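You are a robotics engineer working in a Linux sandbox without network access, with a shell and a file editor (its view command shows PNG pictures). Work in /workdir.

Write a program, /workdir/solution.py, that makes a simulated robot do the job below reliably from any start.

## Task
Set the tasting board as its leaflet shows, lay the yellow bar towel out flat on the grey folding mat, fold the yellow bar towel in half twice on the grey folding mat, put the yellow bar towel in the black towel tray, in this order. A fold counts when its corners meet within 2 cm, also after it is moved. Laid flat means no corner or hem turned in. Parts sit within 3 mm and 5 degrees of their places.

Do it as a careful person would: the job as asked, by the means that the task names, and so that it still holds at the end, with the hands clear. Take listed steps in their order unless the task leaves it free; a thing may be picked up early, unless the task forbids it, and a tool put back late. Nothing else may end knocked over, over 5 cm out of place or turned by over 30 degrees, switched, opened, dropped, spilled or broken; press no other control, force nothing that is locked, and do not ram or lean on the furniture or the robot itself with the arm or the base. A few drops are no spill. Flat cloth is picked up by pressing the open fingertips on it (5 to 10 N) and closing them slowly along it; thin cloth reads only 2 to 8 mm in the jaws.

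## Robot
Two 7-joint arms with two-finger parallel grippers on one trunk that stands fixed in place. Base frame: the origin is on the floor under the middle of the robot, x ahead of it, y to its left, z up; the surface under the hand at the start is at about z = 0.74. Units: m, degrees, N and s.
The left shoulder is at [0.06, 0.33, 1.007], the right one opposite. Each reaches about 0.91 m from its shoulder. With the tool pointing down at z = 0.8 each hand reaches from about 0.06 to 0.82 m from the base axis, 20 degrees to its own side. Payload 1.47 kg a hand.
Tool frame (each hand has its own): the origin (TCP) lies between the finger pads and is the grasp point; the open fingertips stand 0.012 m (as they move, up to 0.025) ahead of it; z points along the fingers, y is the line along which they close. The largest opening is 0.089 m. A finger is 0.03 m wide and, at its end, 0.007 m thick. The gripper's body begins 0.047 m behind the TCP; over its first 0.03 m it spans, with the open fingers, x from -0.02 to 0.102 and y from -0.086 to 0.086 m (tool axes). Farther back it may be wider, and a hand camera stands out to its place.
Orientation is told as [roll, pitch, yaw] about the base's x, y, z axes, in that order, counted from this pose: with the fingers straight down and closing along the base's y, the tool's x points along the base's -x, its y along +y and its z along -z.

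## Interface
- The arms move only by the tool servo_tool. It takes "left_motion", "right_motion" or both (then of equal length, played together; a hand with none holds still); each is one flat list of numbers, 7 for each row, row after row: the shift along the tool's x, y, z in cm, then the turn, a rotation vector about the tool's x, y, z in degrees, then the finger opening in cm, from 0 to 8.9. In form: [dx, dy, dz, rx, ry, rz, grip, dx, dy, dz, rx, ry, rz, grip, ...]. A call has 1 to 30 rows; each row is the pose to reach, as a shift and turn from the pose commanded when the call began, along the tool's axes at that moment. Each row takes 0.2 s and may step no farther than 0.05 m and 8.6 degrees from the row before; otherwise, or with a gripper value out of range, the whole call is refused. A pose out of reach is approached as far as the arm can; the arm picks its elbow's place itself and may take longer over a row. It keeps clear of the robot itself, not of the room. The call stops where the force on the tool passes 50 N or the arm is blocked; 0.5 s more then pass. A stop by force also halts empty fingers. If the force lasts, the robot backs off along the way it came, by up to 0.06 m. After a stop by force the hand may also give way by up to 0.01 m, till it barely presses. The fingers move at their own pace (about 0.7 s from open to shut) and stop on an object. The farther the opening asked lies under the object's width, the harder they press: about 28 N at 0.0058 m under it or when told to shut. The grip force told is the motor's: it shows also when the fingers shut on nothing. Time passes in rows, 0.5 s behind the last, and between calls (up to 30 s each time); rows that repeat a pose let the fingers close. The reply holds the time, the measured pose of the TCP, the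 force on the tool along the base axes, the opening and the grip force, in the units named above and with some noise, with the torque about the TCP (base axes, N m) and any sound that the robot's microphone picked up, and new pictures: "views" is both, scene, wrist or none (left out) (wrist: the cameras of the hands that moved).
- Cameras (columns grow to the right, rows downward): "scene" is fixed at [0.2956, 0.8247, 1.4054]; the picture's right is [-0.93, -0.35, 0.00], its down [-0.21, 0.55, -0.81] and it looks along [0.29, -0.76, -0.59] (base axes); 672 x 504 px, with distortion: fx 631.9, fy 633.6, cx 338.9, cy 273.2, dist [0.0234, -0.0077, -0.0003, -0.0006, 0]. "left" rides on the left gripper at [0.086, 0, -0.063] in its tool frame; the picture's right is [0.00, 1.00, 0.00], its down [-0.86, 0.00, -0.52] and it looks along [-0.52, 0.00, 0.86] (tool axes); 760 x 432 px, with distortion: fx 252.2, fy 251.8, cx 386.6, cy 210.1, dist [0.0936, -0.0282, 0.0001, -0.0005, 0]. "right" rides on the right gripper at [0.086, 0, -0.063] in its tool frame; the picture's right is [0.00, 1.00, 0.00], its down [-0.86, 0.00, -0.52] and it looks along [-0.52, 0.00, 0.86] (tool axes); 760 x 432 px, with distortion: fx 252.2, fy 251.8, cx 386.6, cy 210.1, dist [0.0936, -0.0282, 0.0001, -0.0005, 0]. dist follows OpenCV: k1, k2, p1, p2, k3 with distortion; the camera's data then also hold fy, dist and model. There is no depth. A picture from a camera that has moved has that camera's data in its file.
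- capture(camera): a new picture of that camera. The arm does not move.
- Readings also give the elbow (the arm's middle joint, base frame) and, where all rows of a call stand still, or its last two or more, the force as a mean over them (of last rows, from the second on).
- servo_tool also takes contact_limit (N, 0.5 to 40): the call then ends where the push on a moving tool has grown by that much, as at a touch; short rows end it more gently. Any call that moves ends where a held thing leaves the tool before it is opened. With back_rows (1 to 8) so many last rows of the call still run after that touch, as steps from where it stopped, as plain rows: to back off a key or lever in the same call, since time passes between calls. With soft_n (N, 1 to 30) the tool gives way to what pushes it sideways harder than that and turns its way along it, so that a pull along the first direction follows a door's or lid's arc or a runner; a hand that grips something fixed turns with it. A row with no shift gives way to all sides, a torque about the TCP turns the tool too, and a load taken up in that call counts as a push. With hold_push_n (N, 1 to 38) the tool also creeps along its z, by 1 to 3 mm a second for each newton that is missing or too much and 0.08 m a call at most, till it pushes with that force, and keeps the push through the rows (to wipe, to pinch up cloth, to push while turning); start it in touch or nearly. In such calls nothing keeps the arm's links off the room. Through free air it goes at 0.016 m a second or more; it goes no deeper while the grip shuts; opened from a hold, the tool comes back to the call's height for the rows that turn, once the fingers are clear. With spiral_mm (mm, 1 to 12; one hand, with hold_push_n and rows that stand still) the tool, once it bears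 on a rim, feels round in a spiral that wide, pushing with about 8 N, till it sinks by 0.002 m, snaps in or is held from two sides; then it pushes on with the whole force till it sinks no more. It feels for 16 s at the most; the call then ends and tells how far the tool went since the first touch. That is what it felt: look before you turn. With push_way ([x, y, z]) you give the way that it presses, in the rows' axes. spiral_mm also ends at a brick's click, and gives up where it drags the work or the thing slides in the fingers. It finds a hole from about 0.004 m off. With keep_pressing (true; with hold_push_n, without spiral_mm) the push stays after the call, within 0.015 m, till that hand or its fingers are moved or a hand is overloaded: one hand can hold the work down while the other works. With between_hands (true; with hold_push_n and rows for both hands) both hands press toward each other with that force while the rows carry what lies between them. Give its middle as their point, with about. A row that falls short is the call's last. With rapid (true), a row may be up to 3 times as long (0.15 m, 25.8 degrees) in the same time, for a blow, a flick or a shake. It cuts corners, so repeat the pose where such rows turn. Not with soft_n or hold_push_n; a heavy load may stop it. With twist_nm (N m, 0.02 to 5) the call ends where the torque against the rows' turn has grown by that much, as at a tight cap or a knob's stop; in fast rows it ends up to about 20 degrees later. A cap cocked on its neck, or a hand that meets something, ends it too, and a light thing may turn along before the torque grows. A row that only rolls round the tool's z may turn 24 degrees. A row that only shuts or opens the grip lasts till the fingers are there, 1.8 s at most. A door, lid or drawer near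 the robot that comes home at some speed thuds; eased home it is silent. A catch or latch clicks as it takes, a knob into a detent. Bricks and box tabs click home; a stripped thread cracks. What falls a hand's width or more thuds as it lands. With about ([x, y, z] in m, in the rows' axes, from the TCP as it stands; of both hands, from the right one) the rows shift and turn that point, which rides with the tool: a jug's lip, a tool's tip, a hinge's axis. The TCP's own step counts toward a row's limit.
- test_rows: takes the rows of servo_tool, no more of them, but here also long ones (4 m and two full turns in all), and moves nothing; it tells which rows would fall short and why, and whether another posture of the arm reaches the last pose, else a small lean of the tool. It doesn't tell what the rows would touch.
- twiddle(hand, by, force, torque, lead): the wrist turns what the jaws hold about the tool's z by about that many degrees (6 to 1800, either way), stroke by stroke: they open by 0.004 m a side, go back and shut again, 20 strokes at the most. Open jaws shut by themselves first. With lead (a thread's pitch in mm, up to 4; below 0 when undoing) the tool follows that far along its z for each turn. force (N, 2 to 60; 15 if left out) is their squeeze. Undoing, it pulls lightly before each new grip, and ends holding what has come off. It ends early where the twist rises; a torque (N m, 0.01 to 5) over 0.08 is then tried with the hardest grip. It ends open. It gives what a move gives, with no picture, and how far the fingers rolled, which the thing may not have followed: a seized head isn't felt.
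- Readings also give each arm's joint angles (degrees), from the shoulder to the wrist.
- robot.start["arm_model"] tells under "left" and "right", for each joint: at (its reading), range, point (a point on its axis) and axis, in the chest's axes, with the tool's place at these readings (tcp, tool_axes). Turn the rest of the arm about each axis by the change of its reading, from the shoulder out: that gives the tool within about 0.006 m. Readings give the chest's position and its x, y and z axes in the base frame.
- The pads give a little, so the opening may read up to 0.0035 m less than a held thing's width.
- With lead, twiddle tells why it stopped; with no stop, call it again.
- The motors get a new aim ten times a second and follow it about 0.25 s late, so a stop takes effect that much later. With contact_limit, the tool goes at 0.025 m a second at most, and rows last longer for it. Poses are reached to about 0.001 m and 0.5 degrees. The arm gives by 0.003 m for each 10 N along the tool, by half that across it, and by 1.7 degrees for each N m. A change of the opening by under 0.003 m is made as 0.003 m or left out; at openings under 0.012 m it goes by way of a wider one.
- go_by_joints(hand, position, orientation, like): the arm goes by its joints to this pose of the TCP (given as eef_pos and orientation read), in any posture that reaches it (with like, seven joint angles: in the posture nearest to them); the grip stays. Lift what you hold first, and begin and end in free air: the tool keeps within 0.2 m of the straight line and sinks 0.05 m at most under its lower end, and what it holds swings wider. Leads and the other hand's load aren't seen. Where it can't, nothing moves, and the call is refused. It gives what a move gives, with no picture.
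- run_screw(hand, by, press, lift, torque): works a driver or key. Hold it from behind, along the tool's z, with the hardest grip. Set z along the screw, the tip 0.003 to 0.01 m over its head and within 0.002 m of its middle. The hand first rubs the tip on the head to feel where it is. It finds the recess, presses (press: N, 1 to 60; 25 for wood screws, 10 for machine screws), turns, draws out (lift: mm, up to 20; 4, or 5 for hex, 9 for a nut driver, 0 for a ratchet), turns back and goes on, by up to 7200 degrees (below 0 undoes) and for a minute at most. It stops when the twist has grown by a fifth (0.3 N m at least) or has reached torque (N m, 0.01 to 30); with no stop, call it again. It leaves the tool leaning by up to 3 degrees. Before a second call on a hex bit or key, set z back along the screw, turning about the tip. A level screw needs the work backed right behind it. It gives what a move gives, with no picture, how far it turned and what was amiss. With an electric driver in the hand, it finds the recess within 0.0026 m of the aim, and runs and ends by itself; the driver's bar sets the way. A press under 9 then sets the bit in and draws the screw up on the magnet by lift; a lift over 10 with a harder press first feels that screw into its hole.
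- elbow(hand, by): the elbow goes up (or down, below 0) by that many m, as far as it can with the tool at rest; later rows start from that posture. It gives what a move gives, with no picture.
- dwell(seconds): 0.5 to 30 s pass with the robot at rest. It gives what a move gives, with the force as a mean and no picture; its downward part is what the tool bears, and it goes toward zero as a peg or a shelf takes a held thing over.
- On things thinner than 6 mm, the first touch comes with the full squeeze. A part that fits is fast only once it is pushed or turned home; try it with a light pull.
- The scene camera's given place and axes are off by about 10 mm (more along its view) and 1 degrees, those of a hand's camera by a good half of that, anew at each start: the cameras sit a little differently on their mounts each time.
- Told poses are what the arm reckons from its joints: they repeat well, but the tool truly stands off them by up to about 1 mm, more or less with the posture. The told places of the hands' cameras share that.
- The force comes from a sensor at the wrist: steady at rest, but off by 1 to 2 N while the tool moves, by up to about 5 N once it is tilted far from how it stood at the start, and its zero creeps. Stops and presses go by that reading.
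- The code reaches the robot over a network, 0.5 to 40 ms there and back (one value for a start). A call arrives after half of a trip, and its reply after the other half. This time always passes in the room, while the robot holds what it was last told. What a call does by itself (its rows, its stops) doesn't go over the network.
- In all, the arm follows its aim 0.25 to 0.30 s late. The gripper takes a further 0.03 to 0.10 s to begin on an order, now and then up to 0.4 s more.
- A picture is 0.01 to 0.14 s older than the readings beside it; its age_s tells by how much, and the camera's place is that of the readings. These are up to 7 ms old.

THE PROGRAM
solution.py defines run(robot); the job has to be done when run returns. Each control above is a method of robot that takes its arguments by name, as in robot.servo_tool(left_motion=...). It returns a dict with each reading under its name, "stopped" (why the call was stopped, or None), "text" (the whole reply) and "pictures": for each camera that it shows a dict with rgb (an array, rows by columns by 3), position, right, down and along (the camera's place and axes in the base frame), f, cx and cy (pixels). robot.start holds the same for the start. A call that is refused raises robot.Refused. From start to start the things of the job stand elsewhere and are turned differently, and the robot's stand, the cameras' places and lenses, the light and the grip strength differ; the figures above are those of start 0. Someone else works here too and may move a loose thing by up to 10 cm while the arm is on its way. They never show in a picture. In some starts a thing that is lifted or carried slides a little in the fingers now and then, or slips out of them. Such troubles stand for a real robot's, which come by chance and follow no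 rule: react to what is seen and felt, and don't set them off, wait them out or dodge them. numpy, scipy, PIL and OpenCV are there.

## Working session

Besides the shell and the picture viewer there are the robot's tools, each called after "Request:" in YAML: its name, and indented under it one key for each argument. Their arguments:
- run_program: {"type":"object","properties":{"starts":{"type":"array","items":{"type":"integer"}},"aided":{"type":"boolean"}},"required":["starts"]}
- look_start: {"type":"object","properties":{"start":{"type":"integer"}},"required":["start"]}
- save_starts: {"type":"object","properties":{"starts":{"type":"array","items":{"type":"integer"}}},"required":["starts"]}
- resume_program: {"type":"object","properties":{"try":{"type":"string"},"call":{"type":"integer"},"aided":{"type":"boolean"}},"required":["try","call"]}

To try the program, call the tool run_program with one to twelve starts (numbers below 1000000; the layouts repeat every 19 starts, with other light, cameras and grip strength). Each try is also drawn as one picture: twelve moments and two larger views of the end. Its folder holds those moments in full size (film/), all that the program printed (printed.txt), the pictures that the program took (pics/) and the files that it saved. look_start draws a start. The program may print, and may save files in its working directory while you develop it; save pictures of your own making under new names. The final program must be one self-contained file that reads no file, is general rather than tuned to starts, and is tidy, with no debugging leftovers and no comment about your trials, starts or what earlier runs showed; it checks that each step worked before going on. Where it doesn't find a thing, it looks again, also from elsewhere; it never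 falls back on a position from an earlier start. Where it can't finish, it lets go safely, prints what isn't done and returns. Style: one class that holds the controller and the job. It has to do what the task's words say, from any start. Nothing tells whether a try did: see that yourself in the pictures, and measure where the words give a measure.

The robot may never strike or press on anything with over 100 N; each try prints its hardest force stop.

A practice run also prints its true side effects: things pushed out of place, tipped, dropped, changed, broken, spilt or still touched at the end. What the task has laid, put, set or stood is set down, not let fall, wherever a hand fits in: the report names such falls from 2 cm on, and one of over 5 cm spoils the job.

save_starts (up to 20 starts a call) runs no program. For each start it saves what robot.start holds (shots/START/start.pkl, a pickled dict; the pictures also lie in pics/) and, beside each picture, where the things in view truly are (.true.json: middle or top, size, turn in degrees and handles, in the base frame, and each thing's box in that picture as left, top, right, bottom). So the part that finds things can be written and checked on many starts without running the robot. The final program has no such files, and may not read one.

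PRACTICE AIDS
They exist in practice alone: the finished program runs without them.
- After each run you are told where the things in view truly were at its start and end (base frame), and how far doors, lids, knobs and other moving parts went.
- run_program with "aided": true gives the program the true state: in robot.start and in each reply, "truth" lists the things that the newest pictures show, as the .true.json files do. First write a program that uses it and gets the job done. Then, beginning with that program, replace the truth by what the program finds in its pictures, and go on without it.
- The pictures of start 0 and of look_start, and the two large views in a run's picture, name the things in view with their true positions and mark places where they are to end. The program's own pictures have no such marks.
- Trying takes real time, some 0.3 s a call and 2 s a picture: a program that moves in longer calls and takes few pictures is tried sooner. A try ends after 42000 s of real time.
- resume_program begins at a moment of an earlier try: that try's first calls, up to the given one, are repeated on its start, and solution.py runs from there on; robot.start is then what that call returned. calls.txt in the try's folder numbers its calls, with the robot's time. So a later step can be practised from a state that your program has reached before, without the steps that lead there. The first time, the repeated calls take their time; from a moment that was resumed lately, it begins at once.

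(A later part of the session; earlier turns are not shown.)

Request:
run_program:
  starts: [551,553,562,564,565,567,568,569,570,571,573,574]

```text
start 551: the program ran to its end; ended at 948 s after 479 calls; force stops 0; side effects: none; picture: runs/188_start551/film.png
truly, at the start (base frame, m): tasting board middle [0.52, 0.165, 0.752], turned -94.0 degrees; orange tasting cup middle [0.397, 0.114, 0.766], turned 87.0 degrees; orange name sign middle [0.336, 0.132, 0.78], turned -95.0 degrees; green tasting cup middle [0.402, 0.278, 0.766], turned 32.0 degrees; green name sign middle [0.297, 0.345, 0.78], turned 101.0 degrees; purple tasting cup middle [0.405, 0.195, 0.766], turned 90.0 degrees; purple name sign middle [0.54, 0.342, 0.78], turned 102.0 degrees; cocoa shaker middle [0.329, 0.018, 0.769], turned 163.0 degrees; yellow bar towel middle [0.714, -0.174, 0.745], its own corners [[0.669, 0.013, 0.741], [0.736, -0.127, 0.743], [0.731, -0.258, 0.744], [0.666, -0.054, 0.742]], 44% lying open; grey folding mat top [0.47, -0.25, 0.74], turned 90.0 degrees; black towel tray inside top [0.72, 0.205, 0.744], turned 90.0 degrees; black towel tray middle [0.72, 0.205, 0.752], turned -90.0 degrees
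truly, at the end (base frame, m): tasting board middle [0.52, 0.165, 0.752], turned -94.0 degrees; orange tasting cup middle [0.508, 0.255, 0.778], turned 43.0 degrees; orange name sign middle [0.564, 0.25, 0.789], turned -95.0 degrees; green tasting cup middle [0.504, 0.188, 0.778], turned -13.0 degrees; green name sign middle [0.559, 0.184, 0.789], turned 86.0 degrees; purple tasting cup middle [0.498, 0.123, 0.778], turned 12.0 degrees; purple name sign middle [0.554, 0.118, 0.789], turned 86.0 degrees; cocoa shaker middle [0.54, 0.057, 0.781], turned 74.0 degrees; yellow bar towel middle [0.722, 0.22, 0.749], its own corners [[0.784, 0.326, 0.751], [0.783, 0.319, 0.752], [0.788, 0.311, 0.746], [0.79, 0.307, 0.745]], 26% lying open; grey folding mat top [0.47, -0.25, 0.74], turned 90.0 degrees; black towel tray inside top [0.72, 0.205, 0.744], turned 90.0 degrees; orange t-shirt middle [0.46, -0.655, 0.749], its own corners (two of the hem, then the upper outer ends) [[0.488, -0.639, 0.748], [0.566, -0.561, 0.755], [0.54, -0.879, 0.741], [0.561, -0.588, 0.748]], the middle of its top edge [0.584, -0.624, 0.742], 46% lying open; short post middle [0.575, 0.675, 0.779], turned 90.0 degrees

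start 553: the program ran to its end; ended at 743 s after 376 calls; force stops 0; side effects: none; picture: runs/188_start553/film.png
truly, at the start (base frame, m): tasting board middle [0.488, 0.146, 0.752], turned -96.0 degrees; orange tasting cup middle [0.368, 0.069, 0.766], turned -131.0 degrees; orange name sign middle [0.263, 0.222, 0.78], turned -123.0 degrees; green tasting cup middle [0.342, 0.333, 0.766], turned 78.0 degrees; green name sign middle [0.269, 0.316, 0.78], turned -75.0 degrees; purple tasting cup middle [0.342, 0.199, 0.766], turned -59.0 degrees; purple name sign middle [0.36, 0.393, 0.78], turned 179.0 degrees; cocoa shaker middle [0.28, 0.079, 0.769], turned 144.0 degrees; yellow bar towel middle [0.654, -0.14, 0.744], its own corners [[0.624, 0.05, 0.741], [0.678, -0.093, 0.743], [0.664, -0.226, 0.744], [0.616, -0.016, 0.742]], 44% lying open; grey folding mat top [0.42, -0.2, 0.74], turned 90.0 degrees; black towel tray inside top [0.67, 0.255, 0.744], turned 90.0 degrees; black towel tray middle [0.67, 0.255, 0.752], turned -90.0 degrees
truly, at the end (base frame, m): tasting board middle [0.488, 0.146, 0.752], turned -96.0 degrees; orange tasting cup middle [0.48, 0.236, 0.778], turned 172.0 degrees; orange name sign middle [0.534, 0.23, 0.789], turned 84.0 degrees; green tasting cup middle [0.473, 0.17, 0.778], turned 4.0 degrees; green name sign middle [0.527, 0.164, 0.789], turned -96.0 degrees; purple tasting cup middle [0.465, 0.105, 0.778], turned -135.0 degrees; purple name sign middle [0.52, 0.099, 0.789], turned 84.0 degrees; cocoa shaker middle [0.505, 0.038, 0.781], turned 98.0 degrees; yellow bar towel middle [0.668, 0.269, 0.749], its own corners [[0.735, 0.365, 0.751], [0.736, 0.365, 0.747], [0.737, 0.363, 0.746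], [0.737, 0.36, 0.745]], 27% lying open; grey folding mat top [0.42, -0.2, 0.74], turned 90.0 degrees; black towel tray inside top [0.67, 0.255, 0.744], turned 90.0 degrees; orange t-shirt middle [0.41, -0.605, 0.749], its own corners (two of the hem, then the upper outer ends) [[0.438, -0.589, 0.748], [0.516, -0.511, 0.755], [0.49, -0.829, 0.741], [0.511, -0.538, 0.748]], the middle of its top edge [0.534, -0.574, 0.742], 46% lying open

start 562: the program ran to its end; ended at 749 s after 391 calls; force stops 0; side effects: none; picture: runs/188_start562/film.png
truly, at the start (base frame, m): tasting board middle [0.471, 0.188, 0.752], turned 88.0 degrees; orange tasting cup middle [0.364, 0.15, 0.766], turned 101.0 degrees; orange name sign middle [0.449, 0.388, 0.78], turned -35.0 degrees; green tasting cup middle [0.309, 0.344, 0.766], turned -4.0 degrees; green name sign middle [0.372, 0.064, 0.78], turned 63.0 degrees; purple tasting cup middle [0.343, 0.27, 0.766], turned 88.0 degrees; purple name sign middle [0.296, 0.179, 0.78], turned 118.0 degrees; cocoa shaker middle [0.313, 0.058, 0.769], turned -15.0 degrees; yellow bar towel middle [0.706, -0.1, 0.744], its own corners [[0.659, 0.087, 0.741], [0.73, -0.05, 0.743], [0.726, -0.181, 0.743], [0.657, 0.02, 0.742]], 44% lying open; grey folding mat top [0.42, -0.2, 0.74], turned 90.0 degrees; black towel tray inside top [0.67, 0.255, 0.744], turned 90.0 degrees; black towel tray middle [0.67, 0.255, 0.752], turned -90.0 degrees
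truly, at the end (base frame, m): tasting board middle [0.471, 0.188, 0.752], turned 88.0 degrees; orange tasting cup middle [0.486, 0.098, 0.778], turned 29.0 degrees; orange name sign middle [0.431, 0.101, 0.789], turned -93.0 degrees; green tasting cup middle [0.489, 0.165, 0.778], turned -76.0 degrees; green name sign middle [0.434, 0.167, 0.789], turned 88.0 degrees; purple tasting cup middle [0.492, 0.23, 0.778], turned 9.0 degrees; purple name sign middle [0.437, 0.233, 0.789], turned 87.0 degrees; cocoa shaker middle [0.448, 0.294, 0.781], turned -59.0 degrees; yellow bar towel middle [0.672, 0.266, 0.749], its own corners [[0.739, 0.36, 0.755], [0.737, 0.355, 0.754], [0.74, 0.361, 0.748], [0.738, 0.361, 0.745]], 27% lying open; grey folding mat top [0.42, -0.2, 0.74], turned 90.0 degrees; black towel tray inside top [0.67, 0.255, 0.744], turned 90.0 degrees; orange t-shirt middle [0.41, -0.605, 0.749], its own corners (two of the hem, then the upper outer ends) [[0.438, -0.59, 0.748], [0.516, -0.511, 0.755], [0.49, -0.83, 0.741], [0.511, -0.538, 0.748]], the middle of its top edge [0.534, -0.575, 0.742], 46% lying open

start 564: the program ran to its end; ended at 696 s after 365 calls; force stops 0; side effects: none; picture: runs/188_start564/film.png
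truly, at the start (base frame, m): tasting board middle [0.476, 0.223, 0.752], turned -80.0 degrees; orange tasting cup middle [0.277, 0.144, 0.766], turned -23.0 degrees; orange name sign middle [0.293, 0.399, 0.78], turned -146.0 degrees; green tasting cup middle [0.369, 0.413, 0.766], turned 51.0 degrees; green name sign middle [0.306, 0.223, 0.78], turned 56.0 degrees; purple tasting cup middle [0.354, 0.3, 0.766], turned 95.0 degrees; purple name sign middle [0.352, 0.132, 0.78], turned -29.0 degrees; cocoa shaker middle [0.522, 0.398, 0.769], turned -54.0 degrees; yellow bar towel middle [0.67, -0.105, 0.744], its own corners [[0.625, 0.082, 0.741], [0.694, -0.058, 0.743], [0.687, -0.191, 0.743], [0.621, 0.015, 0.742]], 44% lying open; grey folding mat top [0.42, -0.15, 0.74], turned 90.0 degrees; black towel tray inside top [0.67, 0.305, 0.744], turned 90.0 degrees; black towel tray middle [0.67, 0.305, 0.752], turned -90.0 degrees
truly, at the end (base frame, m): tasting board middle [0.476, 0.223, 0.752], turned -80.0 degrees; orange tasting cup middle [0.442, 0.306, 0.778], turned -63.0 degrees; orange name sign middle [0.496, 0.317, 0.789], turned 100.0 degrees; green tasting cup middle [0.455, 0.241, 0.778], turned -48.0 degrees; green name sign middle [0.508, 0.251, 0.789], turned -80.0 degrees; purple tasting cup middle [0.466, 0.177, 0.778], turned 26.0 degrees; purple name sign middle [0.52, 0.187, 0.789], turned -79.0 degrees; cocoa shaker middle [0.523, 0.124, 0.781], turned -144.0 degrees; yellow bar towel middle [0.669, 0.312, 0.749], its own corners [[0.732, 0.412, 0.758], [0.735, 0.404, 0.749], [0.734, 0.41, 0.746], [0.735, 0.406, 0.745]], 27% lying open; grey folding mat top [0.42, -0.15, 0.74], turned 90.0 degrees; black towel tray inside top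 [0.67, 0.305, 0.744], turned 90.0 degrees; orange t-shirt middle [0.41, -0.555, 0.749], its own corners (two of the hem, then the upper outer ends) [[0.438, -0.54, 0.748], [0.516, -0.461, 0.755], [0.49, -0.78, 0.741], [0.511, -0.488, 0.748]], the middle of its top edge [0.534, -0.525, 0.742], 46% lying open

start 565: the program ran to its end; ended at 720 s after 367 calls; force stops 0; side effects: none; picture: runs/188_start565/film.png
truly, at the start (base frame, m): tasting board middle [0.489, 0.162, 0.752], turned -85.0 degrees; orange tasting cup middle [0.283, 0.397, 0.766], turned -84.0 degrees; orange name sign middle [0.321, 0.263, 0.78], turned 1.0 degrees; green tasting cup middle [0.29, 0.081, 0.766], turned 174.0 degrees; green name sign middle [0.362, 0.133, 0.78], turned 158.0 degrees; purple tasting cup middle [0.359, 0.21, 0.766], turned 85.0 degrees; purple name sign middle [0.273, 0.32, 0.78], turned -104.0 degrees; cocoa shaker middle [0.353, 0.076, 0.769], turned -56.0 degrees; yellow bar towel middle [0.676, -0.088, 0.744], its own corners [[0.638, 0.101, 0.741], [0.703, -0.044, 0.743], [0.692, -0.173, 0.743], [0.632, 0.033, 0.742]], 44% lying open; grey folding mat top [0.42, -0.2, 0.74], turned 90.0 degrees; black towel tray inside top [0.67, 0.255, 0.744], turned 90.0 degrees; black towel tray middle [0.67, 0.255, 0.752], turned -90.0 degrees
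truly, at the end (base frame, m): tasting board middle [0.489, 0.162, 0.752], turned -85.0 degrees; orange tasting cup middle [0.463, 0.248, 0.778], turned 171.0 degrees; orange name sign middle [0.517, 0.254, 0.789], turned -85.0 degrees; green tasting cup middle [0.469, 0.183, 0.778], turned 140.0 degrees; green name sign middle [0.523, 0.188, 0.789], turned 95.0 degrees; purple tasting cup middle [0.476, 0.117, 0.778], turned 20.0 degrees; purple name sign middle [0.529, 0.122, 0.789], turned 95.0 degrees; cocoa shaker middle [0.527, 0.06, 0.781], turned -100.0 degrees; yellow bar towel middle [0.668, 0.267, 0.749], its own corners [[0.733, 0.366, 0.749], [0.732, 0.366, 0.747], [0.73, 0.365, 0.746], [0.731, 0.361, 0.745]], 26% lying open; grey folding mat top [0.42, -0.2, 0.74], turned 90.0 degrees; black towel tray inside top [0.67, 0.255, 0.744], turned 90.0 degrees; orange t-shirt middle [0.41, -0.605, 0.749], its own corners (two of the hem, then the upper outer ends) [[0.438, -0.589, 0.748], [0.516, -0.511, 0.755], [0.49, -0.829, 0.741], [0.511, -0.538, 0.748]], the middle of its top edge [0.534, -0.574, 0.742], 46% lying open

start 567: the program ran to its end; ended at 736 s after 375 calls; force stops 0; side effects: none; picture: runs/188_start567/film.png
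truly, at the start (base frame, m): tasting board middle [0.489, 0.273, 0.752], turned 92.0 degrees; orange tasting cup middle [0.264, 0.114, 0.766], turned -138.0 degrees; orange name sign middle [0.507, 0.086, 0.78], turned 172.0 degrees; green tasting cup middle [0.374, 0.264, 0.766], turned 33.0 degrees; green name sign middle [0.357, 0.387, 0.78], turned -99.0 degrees; purple tasting cup middle [0.281, 0.226, 0.766], turned -60.0 degrees; purple name sign middle [0.292, 0.314, 0.78], turned -128.0 degrees; cocoa shaker middle [0.372, 0.192, 0.769], turned 0.0 degrees; yellow bar towel middle [0.667, -0.13, 0.744], its own corners [[0.613, 0.055, 0.741], [0.685, -0.081, 0.743], [0.687, -0.212, 0.743], [0.612, -0.013, 0.742]], 44% lying open; grey folding mat top [0.42, -0.2, 0.74], turned 90.0 degrees; black towel tray inside top [0.67, 0.255, 0.744], turned 90.0 degrees; black towel tray middle [0.67, 0.255, 0.752], turned -90.0 degrees
truly, at the end (base frame, m): tasting board middle [0.489, 0.273, 0.752], turned 92.0 degrees; orange tasting cup middle [0.511, 0.184, 0.778], turned -176.0 degrees; orange name sign middle [0.456, 0.183, 0.789], turned 92.0 degrees; green tasting cup middle [0.509, 0.251, 0.778], turned -15.0 degrees; green name sign middle [0.454, 0.249, 0.789], turned 92.0 degrees; purple tasting cup middle [0.506, 0.317, 0.778], turned -117.0 degrees; purple name sign middle [0.451, 0.315, 0.789], turned 92.0 degrees; cocoa shaker middle [0.458, 0.377, 0.781], turned 112.0 degrees; yellow bar towel middle [0.667, 0.264, 0.749], its own corners [[0.736, 0.362, 0.756], [0.735, 0.357, 0.748], [0.736, 0.359, 0.747], [0.737, 0.356, 0.745]], 26% lying open; grey folding mat top [0.42, -0.2, 0.74], turned 90.0 degrees; black towel tray inside top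 [0.67, 0.255, 0.744], turned 90.0 degrees; orange t-shirt middle [0.41, -0.605, 0.749], its own corners (two of the hem, then the upper outer ends) [[0.438, -0.59, 0.748], [0.516, -0.511, 0.755], [0.49, -0.83, 0.741], [0.511, -0.538, 0.748]], the middle of its top edge [0.534, -0.575, 0.742], 46% lying open; short post middle [0.525, 0.725, 0.779], turned 90.0 degrees

start 568: the program ran to its end; ended at 758 s after 387 calls; force stops 0; side effects: none; picture: runs/188_start568/film.png
truly, at the start (base frame, m): tasting board middle [0.494, 0.201, 0.752], turned -89.0 degrees; orange tasting cup middle [0.373, 0.084, 0.766], turned 74.0 degrees; orange name sign middle [0.268, 0.414, 0.78], turned 145.0 degrees; green tasting cup middle [0.394, 0.315, 0.766], turned 169.0 degrees; green name sign middle [0.389, 0.175, 0.78], turned 34.0 degrees; purple tasting cup middle [0.263, 0.284, 0.766], turned -74.0 degrees; purple name sign middle [0.354, 0.251, 0.78], turned 23.0 degrees; cocoa shaker middle [0.277, 0.12, 0.769], turned 57.0 degrees; yellow bar towel middle [0.683, -0.092, 0.744], its own corners [[0.646, 0.097, 0.741], [0.71, -0.046, 0.743], [0.698, -0.177, 0.743], [0.64, 0.03, 0.742]], 43% lying open; grey folding mat top [0.42, -0.2, 0.74], turned 90.0 degrees; black towel tray inside top [0.67, 0.255, 0.744], turned 90.0 degrees; black towel tray middle [0.67, 0.255, 0.752], turned -90.0 degrees
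truly, at the end (base frame, m): tasting board middle [0.494, 0.201, 0.752], turned -89.0 degrees; orange tasting cup middle [0.475, 0.289, 0.778], turned 15.0 degrees; orange name sign middle [0.529, 0.29, 0.789], turned 91.0 degrees; green tasting cup middle [0.475, 0.223, 0.778], turned 79.0 degrees; green name sign middle [0.53, 0.224, 0.789], turned -89.0 degrees; purple tasting cup middle [0.476, 0.157, 0.778], turned -153.0 degrees; purple name sign middle [0.531, 0.158, 0.789], turned -89.0 degrees; cocoa shaker middle [0.523, 0.097, 0.781], turned 8.0 degrees; yellow bar towel middle [0.673, 0.264, 0.749], its own corners [[0.729, 0.365, 0.754], [0.727, 0.363, 0.752], [0.732, 0.365, 0.746], [0.733, 0.363, 0.745]], 27% lying open; grey folding mat top [0.42, -0.2, 0.74], turned 90.0 degrees; black towel tray inside top [0.67, 0.255, 0.744], turned 90.0 degrees; orange t-shirt middle [0.41, -0.605, 0.749], its own corners (two of the hem, then the upper outer ends) [[0.438, -0.589, 0.748], [0.516, -0.511, 0.755], [0.49, -0.829, 0.741], [0.511, -0.538, 0.748]], the middle of its top edge [0.534, -0.574, 0.742], 46% lying open; short post middle [0.525, 0.725, 0.779], turned 90.0 degrees

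start 569: the program ran to its end; ended at 733 s after 380 calls; force stops 0; side effects: none; picture: runs/188_start569/film.png
truly, at the start (base frame, m): tasting board middle [0.48, 0.327, 0.752], turned -89.0 degrees; orange tasting cup middle [0.321, 0.278, 0.766], turned 113.0 degrees; orange name sign middle [0.318, 0.172, 0.78], turned 100.0 degrees; green tasting cup middle [0.348, 0.492, 0.766], turned 31.0 degrees; green name sign middle [0.394, 0.157, 0.78], turned -171.0 degrees; purple tasting cup middle [0.337, 0.372, 0.766], turned 72.0 degrees; purple name sign middle [0.261, 0.387, 0.78], turned -74.0 degrees; cocoa shaker middle [0.266, 0.212, 0.769], turned -77.0 degrees; yellow bar towel middle [0.675, -0.029, 0.744], its own corners [[0.636, 0.16, 0.741], [0.7, 0.02, 0.743], [0.691, -0.111, 0.743], [0.63, 0.093, 0.742]], 43% lying open; grey folding mat top [0.42, -0.1, 0.74], turned 90.0 degrees; black towel tray inside top [0.67, 0.355, 0.744], turned 90.0 degrees; black towel tray middle [0.67, 0.355, 0.752], turned -90.0 degrees
truly, at the end (base frame, m): tasting board middle [0.48, 0.326, 0.752], turned -89.0 degrees; orange tasting cup middle [0.459, 0.415, 0.778], turned -143.0 degrees; orange name sign middle [0.514, 0.415, 0.789], turned -89.0 degrees; green tasting cup middle [0.461, 0.348, 0.778], turned 91.0 degrees; green name sign middle [0.516, 0.349, 0.789], turned -89.0 degrees; purple tasting cup middle [0.463, 0.283, 0.778], turned -27.0 degrees; purple name sign middle [0.517, 0.284, 0.789], turned -89.0 degrees; cocoa shaker middle [0.509, 0.222, 0.781], turned -136.0 degrees; yellow bar towel middle [0.669, 0.365, 0.749], its own corners [[0.731, 0.465, 0.754], [0.731, 0.46, 0.753], [0.734, 0.462,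 0.747], [0.733, 0.459, 0.745]], 27% lying open; grey folding mat top [0.42, -0.1, 0.74], turned 90.0 degrees; black towel tray inside top [0.67, 0.355, 0.744], turned 90.0 degrees; orange t-shirt middle [0.41, -0.505, 0.749], its own corners (two of the hem, then the upper outer ends) [[0.438, -0.489, 0.748], [0.516, -0.411, 0.755], [0.49, -0.729, 0.741], [0.511, -0.438, 0.748]], the middle of its top edge [0.534, -0.474, 0.742], 46% lying open

start 570: the program ran to its end; ended at 682 s after 359 calls; force stops 0; side effects: none; picture: runs/188_start570/film.png
truly, at the start (base frame, m): tasting board middle [0.52, 0.164, 0.752], turned -94.0 degrees; orange tasting cup middle [0.397, 0.114, 0.766], turned 87.0 degrees; orange name sign middle [0.336, 0.132, 0.78], turned -95.0 degrees; green tasting cup middle [0.402, 0.278, 0.766], turned 32.0 degrees; green name sign middle [0.297, 0.344, 0.78], turned 101.0 degrees; purple tasting cup middle [0.405, 0.195, 0.766], turned 90.0 degrees; purple name sign middle [0.54, 0.342, 0.78], turned 102.0 degrees; cocoa shaker middle [0.329, 0.018, 0.769], turned 163.0 degrees; yellow bar towel middle [0.714, -0.174, 0.745], its own corners [[0.669, 0.012, 0.741], [0.736, -0.127, 0.743], [0.73, -0.258, 0.744], [0.666, -0.054, 0.742]], 44% lying open; grey folding mat top [0.47, -0.25, 0.74], turned 90.0 degrees; black towel tray inside top [0.72, 0.205, 0.744], turned 90.0 degrees; black towel tray middle [0.72, 0.205, 0.752], turned -90.0 degrees
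truly, at the end (base frame, m): tasting board middle [0.52, 0.164, 0.752], turned -94.0 degrees; orange tasting cup middle [0.508, 0.255, 0.778], turned 43.0 degrees; orange name sign middle [0.564, 0.249, 0.789], turned -94.0 degrees; green tasting cup middle [0.503, 0.188, 0.778], turned -13.0 degrees; green name sign middle [0.559, 0.184, 0.789], turned 86.0 degrees; purple tasting cup middle [0.499, 0.123, 0.778], turned 16.0 degrees; purple name sign middle [0.553, 0.118, 0.789], turned 85.0 degrees; cocoa shaker middle [0.54, 0.057, 0.781], turned 118.0 degrees; yellow bar towel middle [0.721, 0.216, 0.749], its own corners [[0.788, 0.314, 0.75], [0.788, 0.315, 0.745], [0.783, 0.313, 0.745], [0.786, 0.308, 0.745]], 27% lying open; grey folding mat top [0.47, -0.25, 0.74], turned 90.0 degrees; black towel tray inside top [0.72, 0.205, 0.744], turned 90.0 degrees; orange t-shirt middle [0.46, -0.655, 0.749], its own corners (two of the hem, then the upper outer ends) [[0.488, -0.64, 0.748], [0.566, -0.561, 0.755], [0.54, -0.88, 0.741], [0.561, -0.588, 0.748]], the middle of its top edge [0.584, -0.625, 0.742], 46% lying open

start 571: the program ran to its end; ended at 743 s after 382 calls; force stops 0; side effects: none; picture: runs/188_start571/film.png
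truly, at the start (base frame, m): tasting board middle [0.486, 0.126, 0.752], turned -95.0 degrees; orange tasting cup middle [0.372, 0.125, 0.766], turned 72.0 degrees; orange name sign middle [0.267, 0.203, 0.78], turned -82.0 degrees; green tasting cup middle [0.36, 0.414, 0.766], turned -180.0 degrees; green name sign middle [0.285, 0.272, 0.78], turned -74.0 degrees; purple tasting cup middle [0.36, 0.227, 0.766], turned 176.0 degrees; purple name sign middle [0.366, 0.337, 0.78], turned 46.0 degrees; cocoa shaker middle [0.277, 0.091, 0.769], turned 9.0 degrees; yellow bar towel middle [0.683, -0.099, 0.744], its own corners [[0.646, 0.089, 0.741], [0.708, -0.055, 0.743], [0.695, -0.186, 0.744], [0.64, 0.023, 0.742]], 44% lying open; grey folding mat top [0.42, -0.2, 0.74], turned 90.0 degrees; black towel tray inside top [0.67, 0.255, 0.744], turned 90.0 degrees; black towel tray middle [0.67, 0.255, 0.752], turned -90.0 degrees
truly, at the end (base frame, m): tasting board middle [0.484, 0.15, 0.752], turned -94.0 degrees; orange tasting cup middle [0.472, 0.24, 0.778], turned 8.0 degrees; orange name sign middle [0.527, 0.236, 0.789], turned -94.0 degrees; green tasting cup middle [0.468, 0.174, 0.778], turned 62.0 degrees; green name sign middle [0.523, 0.17, 0.789], turned -94.0 degrees; purple tasting cup middle [0.463, 0.107, 0.778], turned 102.0 degrees; purple name sign middle [0.518, 0.104, 0.789], turned -94.0 degrees; cocoa shaker middle [0.505, 0.042, 0.781], turned -35.0 degrees; yellow bar towel middle [0.67, 0.268, 0.748], its own corners [[0.733, 0.366, 0.75], [0.733, 0.367, 0.748], [0.735, 0.366, 0.747], [0.735, 0.365, 0.745]], 27% lying open; grey folding mat top [0.42, -0.2, 0.74], turned 90.0 degrees; black towel tray inside top [0.67, 0.255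, 0.744], turned 90.0 degrees; orange t-shirt middle [0.41, -0.605, 0.749], its own corners (two of the hem, then the upper outer ends) [[0.438, -0.589, 0.748], [0.516, -0.511, 0.755], [0.49, -0.829, 0.741], [0.511, -0.538, 0.748]], the middle of its top edge [0.534, -0.574, 0.742], 46% lying open

start 573: the program ran to its end; ended at 645 s after 339 calls; force stops 0; side effects: none; picture: runs/188_start573/film.png
truly, at the start (base frame, m): tasting board middle [0.471, 0.235, 0.752], turned -89.0 degrees; orange tasting cup middle [0.348, 0.096, 0.766], turned -114.0 degrees; orange name sign middle [0.29, 0.218, 0.78], turned -66.0 degrees; green tasting cup middle [0.356, 0.356, 0.766], turned -153.0 degrees; green name sign middle [0.263, 0.101, 0.78], turned -82.0 degrees; purple tasting cup middle [0.363, 0.274, 0.766], turned 71.0 degrees; purple name sign middle [0.356, 0.208, 0.78], turned -173.0 degrees; cocoa shaker middle [0.347, 0.162, 0.769], turned -97.0 degrees; yellow bar towel middle [0.669, -0.118, 0.744], its own corners [[0.645, 0.073, 0.741], [0.698, -0.072, 0.743], [0.678, -0.203, 0.743], [0.635, 0.007, 0.742]], 43% lying open; grey folding mat top [0.42, -0.2, 0.74], turned 90.0 degrees; black towel tray inside top [0.67, 0.255, 0.744], turned 90.0 degrees; black towel tray middle [0.67, 0.255, 0.752], turned -90.0 degrees
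truly, at the end (base frame, m): tasting board middle [0.471, 0.235, 0.752], turned -89.0 degrees; orange tasting cup middle [0.45, 0.323, 0.778], turned -163.0 degrees; orange name sign middle [0.504, 0.324, 0.789], turned -89.0 degrees; green tasting cup middle [0.451, 0.257, 0.778], turned 66.0 degrees; green name sign middle [0.507, 0.258, 0.789], turned -88.0 degrees; purple tasting cup middle [0.453, 0.191, 0.778], turned -8.0 degrees; purple name sign middle [0.509, 0.192, 0.789], turned 92.0 degrees; cocoa shaker middle [0.501, 0.13, 0.781], turned -157.0 degrees; yellow bar towel middle [0.671, 0.267, 0.749], its own corners [[0.743, 0.361, 0.752], [0.743, 0.36, 0.751], [0.744, 0.355, 0.746], [0.743, 0.354, 0.745]], 26% lying open; grey folding mat top [0.42, -0.2, 0.74], turned 90.0 degrees; black towel tray inside top [0.67, 0.255, 0.744], turned 90.0 degrees; orange t-shirt middle [0.41, -0.605, 0.749], its own corners (two of the hem, then the upper outer ends) [[0.438, -0.59, 0.748], [0.516, -0.511, 0.755], [0.49, -0.83, 0.741], [0.511, -0.538, 0.748]], the middle of its top edge [0.534, -0.575, 0.742], 46% lying open

start 574: the program ran to its end; ended at 891 s after 448 calls; force stops 0; side effects: none; picture: runs/188_start574/film.png
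truly, at the start (base frame, m): tasting board middle [0.545, 0.254, 0.752], turned -91.0 degrees; orange tasting cup middle [0.428, 0.137, 0.766], turned 104.0 degrees; orange name sign middle [0.338, 0.277, 0.78], turned -70.0 degrees; green tasting cup middle [0.415, 0.376, 0.766], turned -69.0 degrees; green name sign middle [0.43, 0.064, 0.78], turned -18.0 degrees; purple tasting cup middle [0.448, 0.215, 0.766], turned 86.0 degrees; purple name sign middle [0.389, 0.292, 0.78], turned 67.0 degrees; cocoa shaker middle [0.351, 0.099, 0.769], turned -8.0 degrees; yellow bar towel middle [0.739, -0.107, 0.744], its own corners [[0.697, 0.081, 0.741], [0.76, -0.061, 0.743], [0.753, -0.193, 0.744], [0.694, 0.014, 0.742]], 44% lying open; grey folding mat top [0.47, -0.2, 0.74], turned 90.0 degrees; black towel tray inside top [0.72, 0.255, 0.744], turned 90.0 degrees
truly, at the end (base frame, m): tasting board middle [0.545, 0.254, 0.752], turned -91.0 degrees; orange tasting cup middle [0.527, 0.342, 0.778], turned -87.0 degrees; orange name sign middle [0.583, 0.342, 0.789], turned 89.0 degrees; green tasting cup middle [0.527, 0.276, 0.778], turned -169.0 degrees; green name sign middle [0.582, 0.275, 0.789], turned -90.0 degrees; purple tasting cup middle [0.526, 0.211, 0.778], turned 15.0 degrees; purple name sign middle [0.581, 0.21, 0.789], turned -91.0 degrees; cocoa shaker middle [0.572, 0.148, 0.781], turned -58.0 degrees; yellow bar towel middle [0.718, 0.267, 0.749], its own corners [[0.776, 0.369, 0.755], [0.774, 0.367, 0.753], [0.776, 0.368, 0.747], [0.778, 0.367, 0.745]], 26% lying open; grey folding mat top [0.47, -0.2, 0.74], turned 90.0 degrees; black towel tray inside top [0.72, 0.255, 0.744], turned 90.0 degrees; orange t-shirt middle [0.46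, -0.605, 0.749], its own corners (two of the hem, then the upper outer ends) [[0.488, -0.59, 0.748], [0.566, -0.511, 0.755], [0.54, -0.83, 0.741], [0.561, -0.538, 0.748]], the middle of its top edge [0.584, -0.575, 0.742], 46% lying open
```

```bash
cd /workdir && cat tmp/meas.py; python tmp/meas.py <<'E'
551|520 165 -94|508 255 564 250 504 188 559 184 498 123 554 118 540 57|-95 86 86|784 326 751 783 319 752 788 311 746 790 307 745
553|488 146 -96|480 236 534 230 473 170 527 164 465 105 520 99 505 38|84 -96 84|735 365 751 736 365 747 737 363 746 737 360 745
562|471 188 88|486 98 431 101 489 165 434 167 492 230 437 233 448 294|-93 88 87|739 360 755 737 355 754 740 361 748 738 361 745
564|476 223 -80|442 306 496 317 455 241 508 251 466 177 520 187 523 124|100 -80 -79|732 412 758 735 404 749 734 410 746 735 406 745
565|489 162 -85|463 248 517 254 469 183 523 188 476 117 529 122 527 60|-85 95 95|733 366 749 732 366 747 730 365 746 731 361 745
567|489 273 92|511 184 456 183 509 251 454 249 506 317 451 315 458 377|92 92 92|736 362 756 735 357 748 736 359 747 737 356 745
568|494 201 -89|475 289 529 290 475 223 530 224 476 157 531 158 523 97|91 -89 -89|729 365 754 727 363 752 732 365 746 733 363 745
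569|480 326 -89|459 415 514 415 461 348 516 349 463 283 517 284 509 222|-89 -89 -89|731 465 754 731 460 753 734 462 747 733 459 745
570|520 164 -94|508 255 564 249 503 188 559 184 499 123 553 118 540 57|-94 86 85|788 314 750 788 315 745 783 313 745 786 308 745
571|484 150 -94|472 240 527 236 468 174 523 170 463 107 518 104 505 42|-94 -94 -94|733 366 750 733 367 748 735 366 747 735 365 745
573|471 235 -89|450 323 504 324 451 257 507 258 453 191 509 192 501 130|-89 -88 92|743 361 752 743 360 751 744 355 746 743 354 745
574|545 254 -91|527 342 583 342 527 276 582 275 526 211 581 210 572 148|89 -90 -91|776 369 755 774 367 753 776 368 747 778 367 745
E
for d in runs/188_*; do echo "$d: $(cat $d/printed.txt | head -5)"; done; cat tmp/stages.py; python tmp/stages.py 188
```

```text
import sys,numpy as np
# start | board x y turn | oc os gc gs pc ps shaker xy | sign turns | corners xyz
seats=np.array([(-88.5,-18.8),(-88.5,36.2),(-22.5,-18.8),(-22.5,36.2),(43.5,-18.8),(43.5,36.2),(105.5,27.3)])
for l in sys.stdin:
    s,b,p,t,c=[np.array(x.split(),float) for x in l.split('|')]; p=p.reshape(7,2)-b[:2]; c=c.reshape(4,3)
    def err(a):
        a=np.radians(a); return np.linalg.norm(p@np.array([[np.cos(a),-np.sin(a)],[np.sin(a),np.cos(a)]])-seats,axis=1)
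    print(int(s[0]),'parts max %.1f mm'%err(b[2]).max(),'signs max %d deg'%abs((t-b[2]+90)%180-90).max(),'corners %.0f mm (xy %.0f)'%(np.linalg.norm(c[:,None]-c,axis=2).max(),np.linalg.norm((c[:,None]-c)[...,:2],axis=2).max()))
551 parts max 1.9 mm signs max 1 deg corners 21 mm (xy 20)
553 parts max 1.4 mm signs max 0 deg corners 8 mm (xy 5)
562 parts max 1.1 mm signs max 1 deg corners 11 mm (xy 7)
564 parts max 1.8 mm signs max 1 deg corners 15 mm (xy 9)
565 parts max 1.9 mm signs max 0 deg corners 7 mm (xy 5)
567 parts max 1.2 mm signs max 0 deg corners 13 mm (xy 6)
568 parts max 1.4 mm signs max 0 deg corners 10 mm (xy 6)
569 parts max 1.3 mm signs max 0 deg corners 11 mm (xy 6)
570 parts max 1.9 mm signs max 1 deg corners 8 mm (xy 7)
571 parts max 1.4 mm signs max 0 deg corners 5 mm (xy 3)
573 parts max 1.7 mm signs max 1 deg corners 10 mm (xy 7)
574 parts max 1.5 mm signs max 1 deg corners 10 mm (xy 4)
runs/188_start551: 
runs/188_start553: 
runs/188_start562: 
runs/188_start564: 
runs/188_start565: 
runs/188_start567: 
runs/188_start568: 
runs/188_start569: 
runs/188_start570: 
runs/188_start571: 
runs/188_start573: 
runs/188_start574: 
import sys,glob,json,cv2,os,numpy as np
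def lev(f,area=((.15,.67),(-.52,.18)),cell=.0028):
    c=json.load(open(f[:-3]+'json')); c=c.get('camera',c); im=cv2.imread(f)
    xs,ys=(np.arange(a,b,cell/2)[::-1] for a,b in area); P=np.stack(np.broadcast_arrays(xs[:,None],ys[None],.743),-1)-c['position']
    s=P@np.array([c['right'],c['down'],c['along']]).T; x,y=s[...,0]/s[...,2],s[...,1]/s[...,2]; r=np.minimum(x*x+y*y,3); g=1+c['dist'][0]*r+c['dist'][1]*r*r
    o=cv2.remap(im,np.float32(c.get('f',c.get('fx'))*x*g+c['cx']),np.float32(c['fy']*y*g+c['cy']),cv2.INTER_LINEAR)
    return cv2.resize(o,None,fx=.5,fy=.5,interpolation=cv2.INTER_AREA)
T=[]
for r in sorted(glob.glob('runs/%s*'%sys.argv[1])):
    F=sorted(glob.glob(r+'/pics/*.png')); N=[(int(os.path.basename(f)[:3]),'right' in f) for f in F]
    k=[i for i in range(3,len(N)-1) if N[i+1][0]==N[i][0]+1 and N[i+1][1] and not N[i][1]][-1]
    after=[f for f in F[k+2:] if 'right' in f]
    for f in (F[k-1],after[0],after[-1]):
        im=lev(f); cv2.putText(im,r[-3:]+' '+os.path.basename(f)[:3],(3,12),0,.4,(0,0,255),1); T.append(im)
while len(T)%6: T.append(T[0]*0)
cv2.imwrite('tmp/a.png',np.vstack([np.hstack(T[i:i+6]) for i in range(0,len(T),6)]))
```

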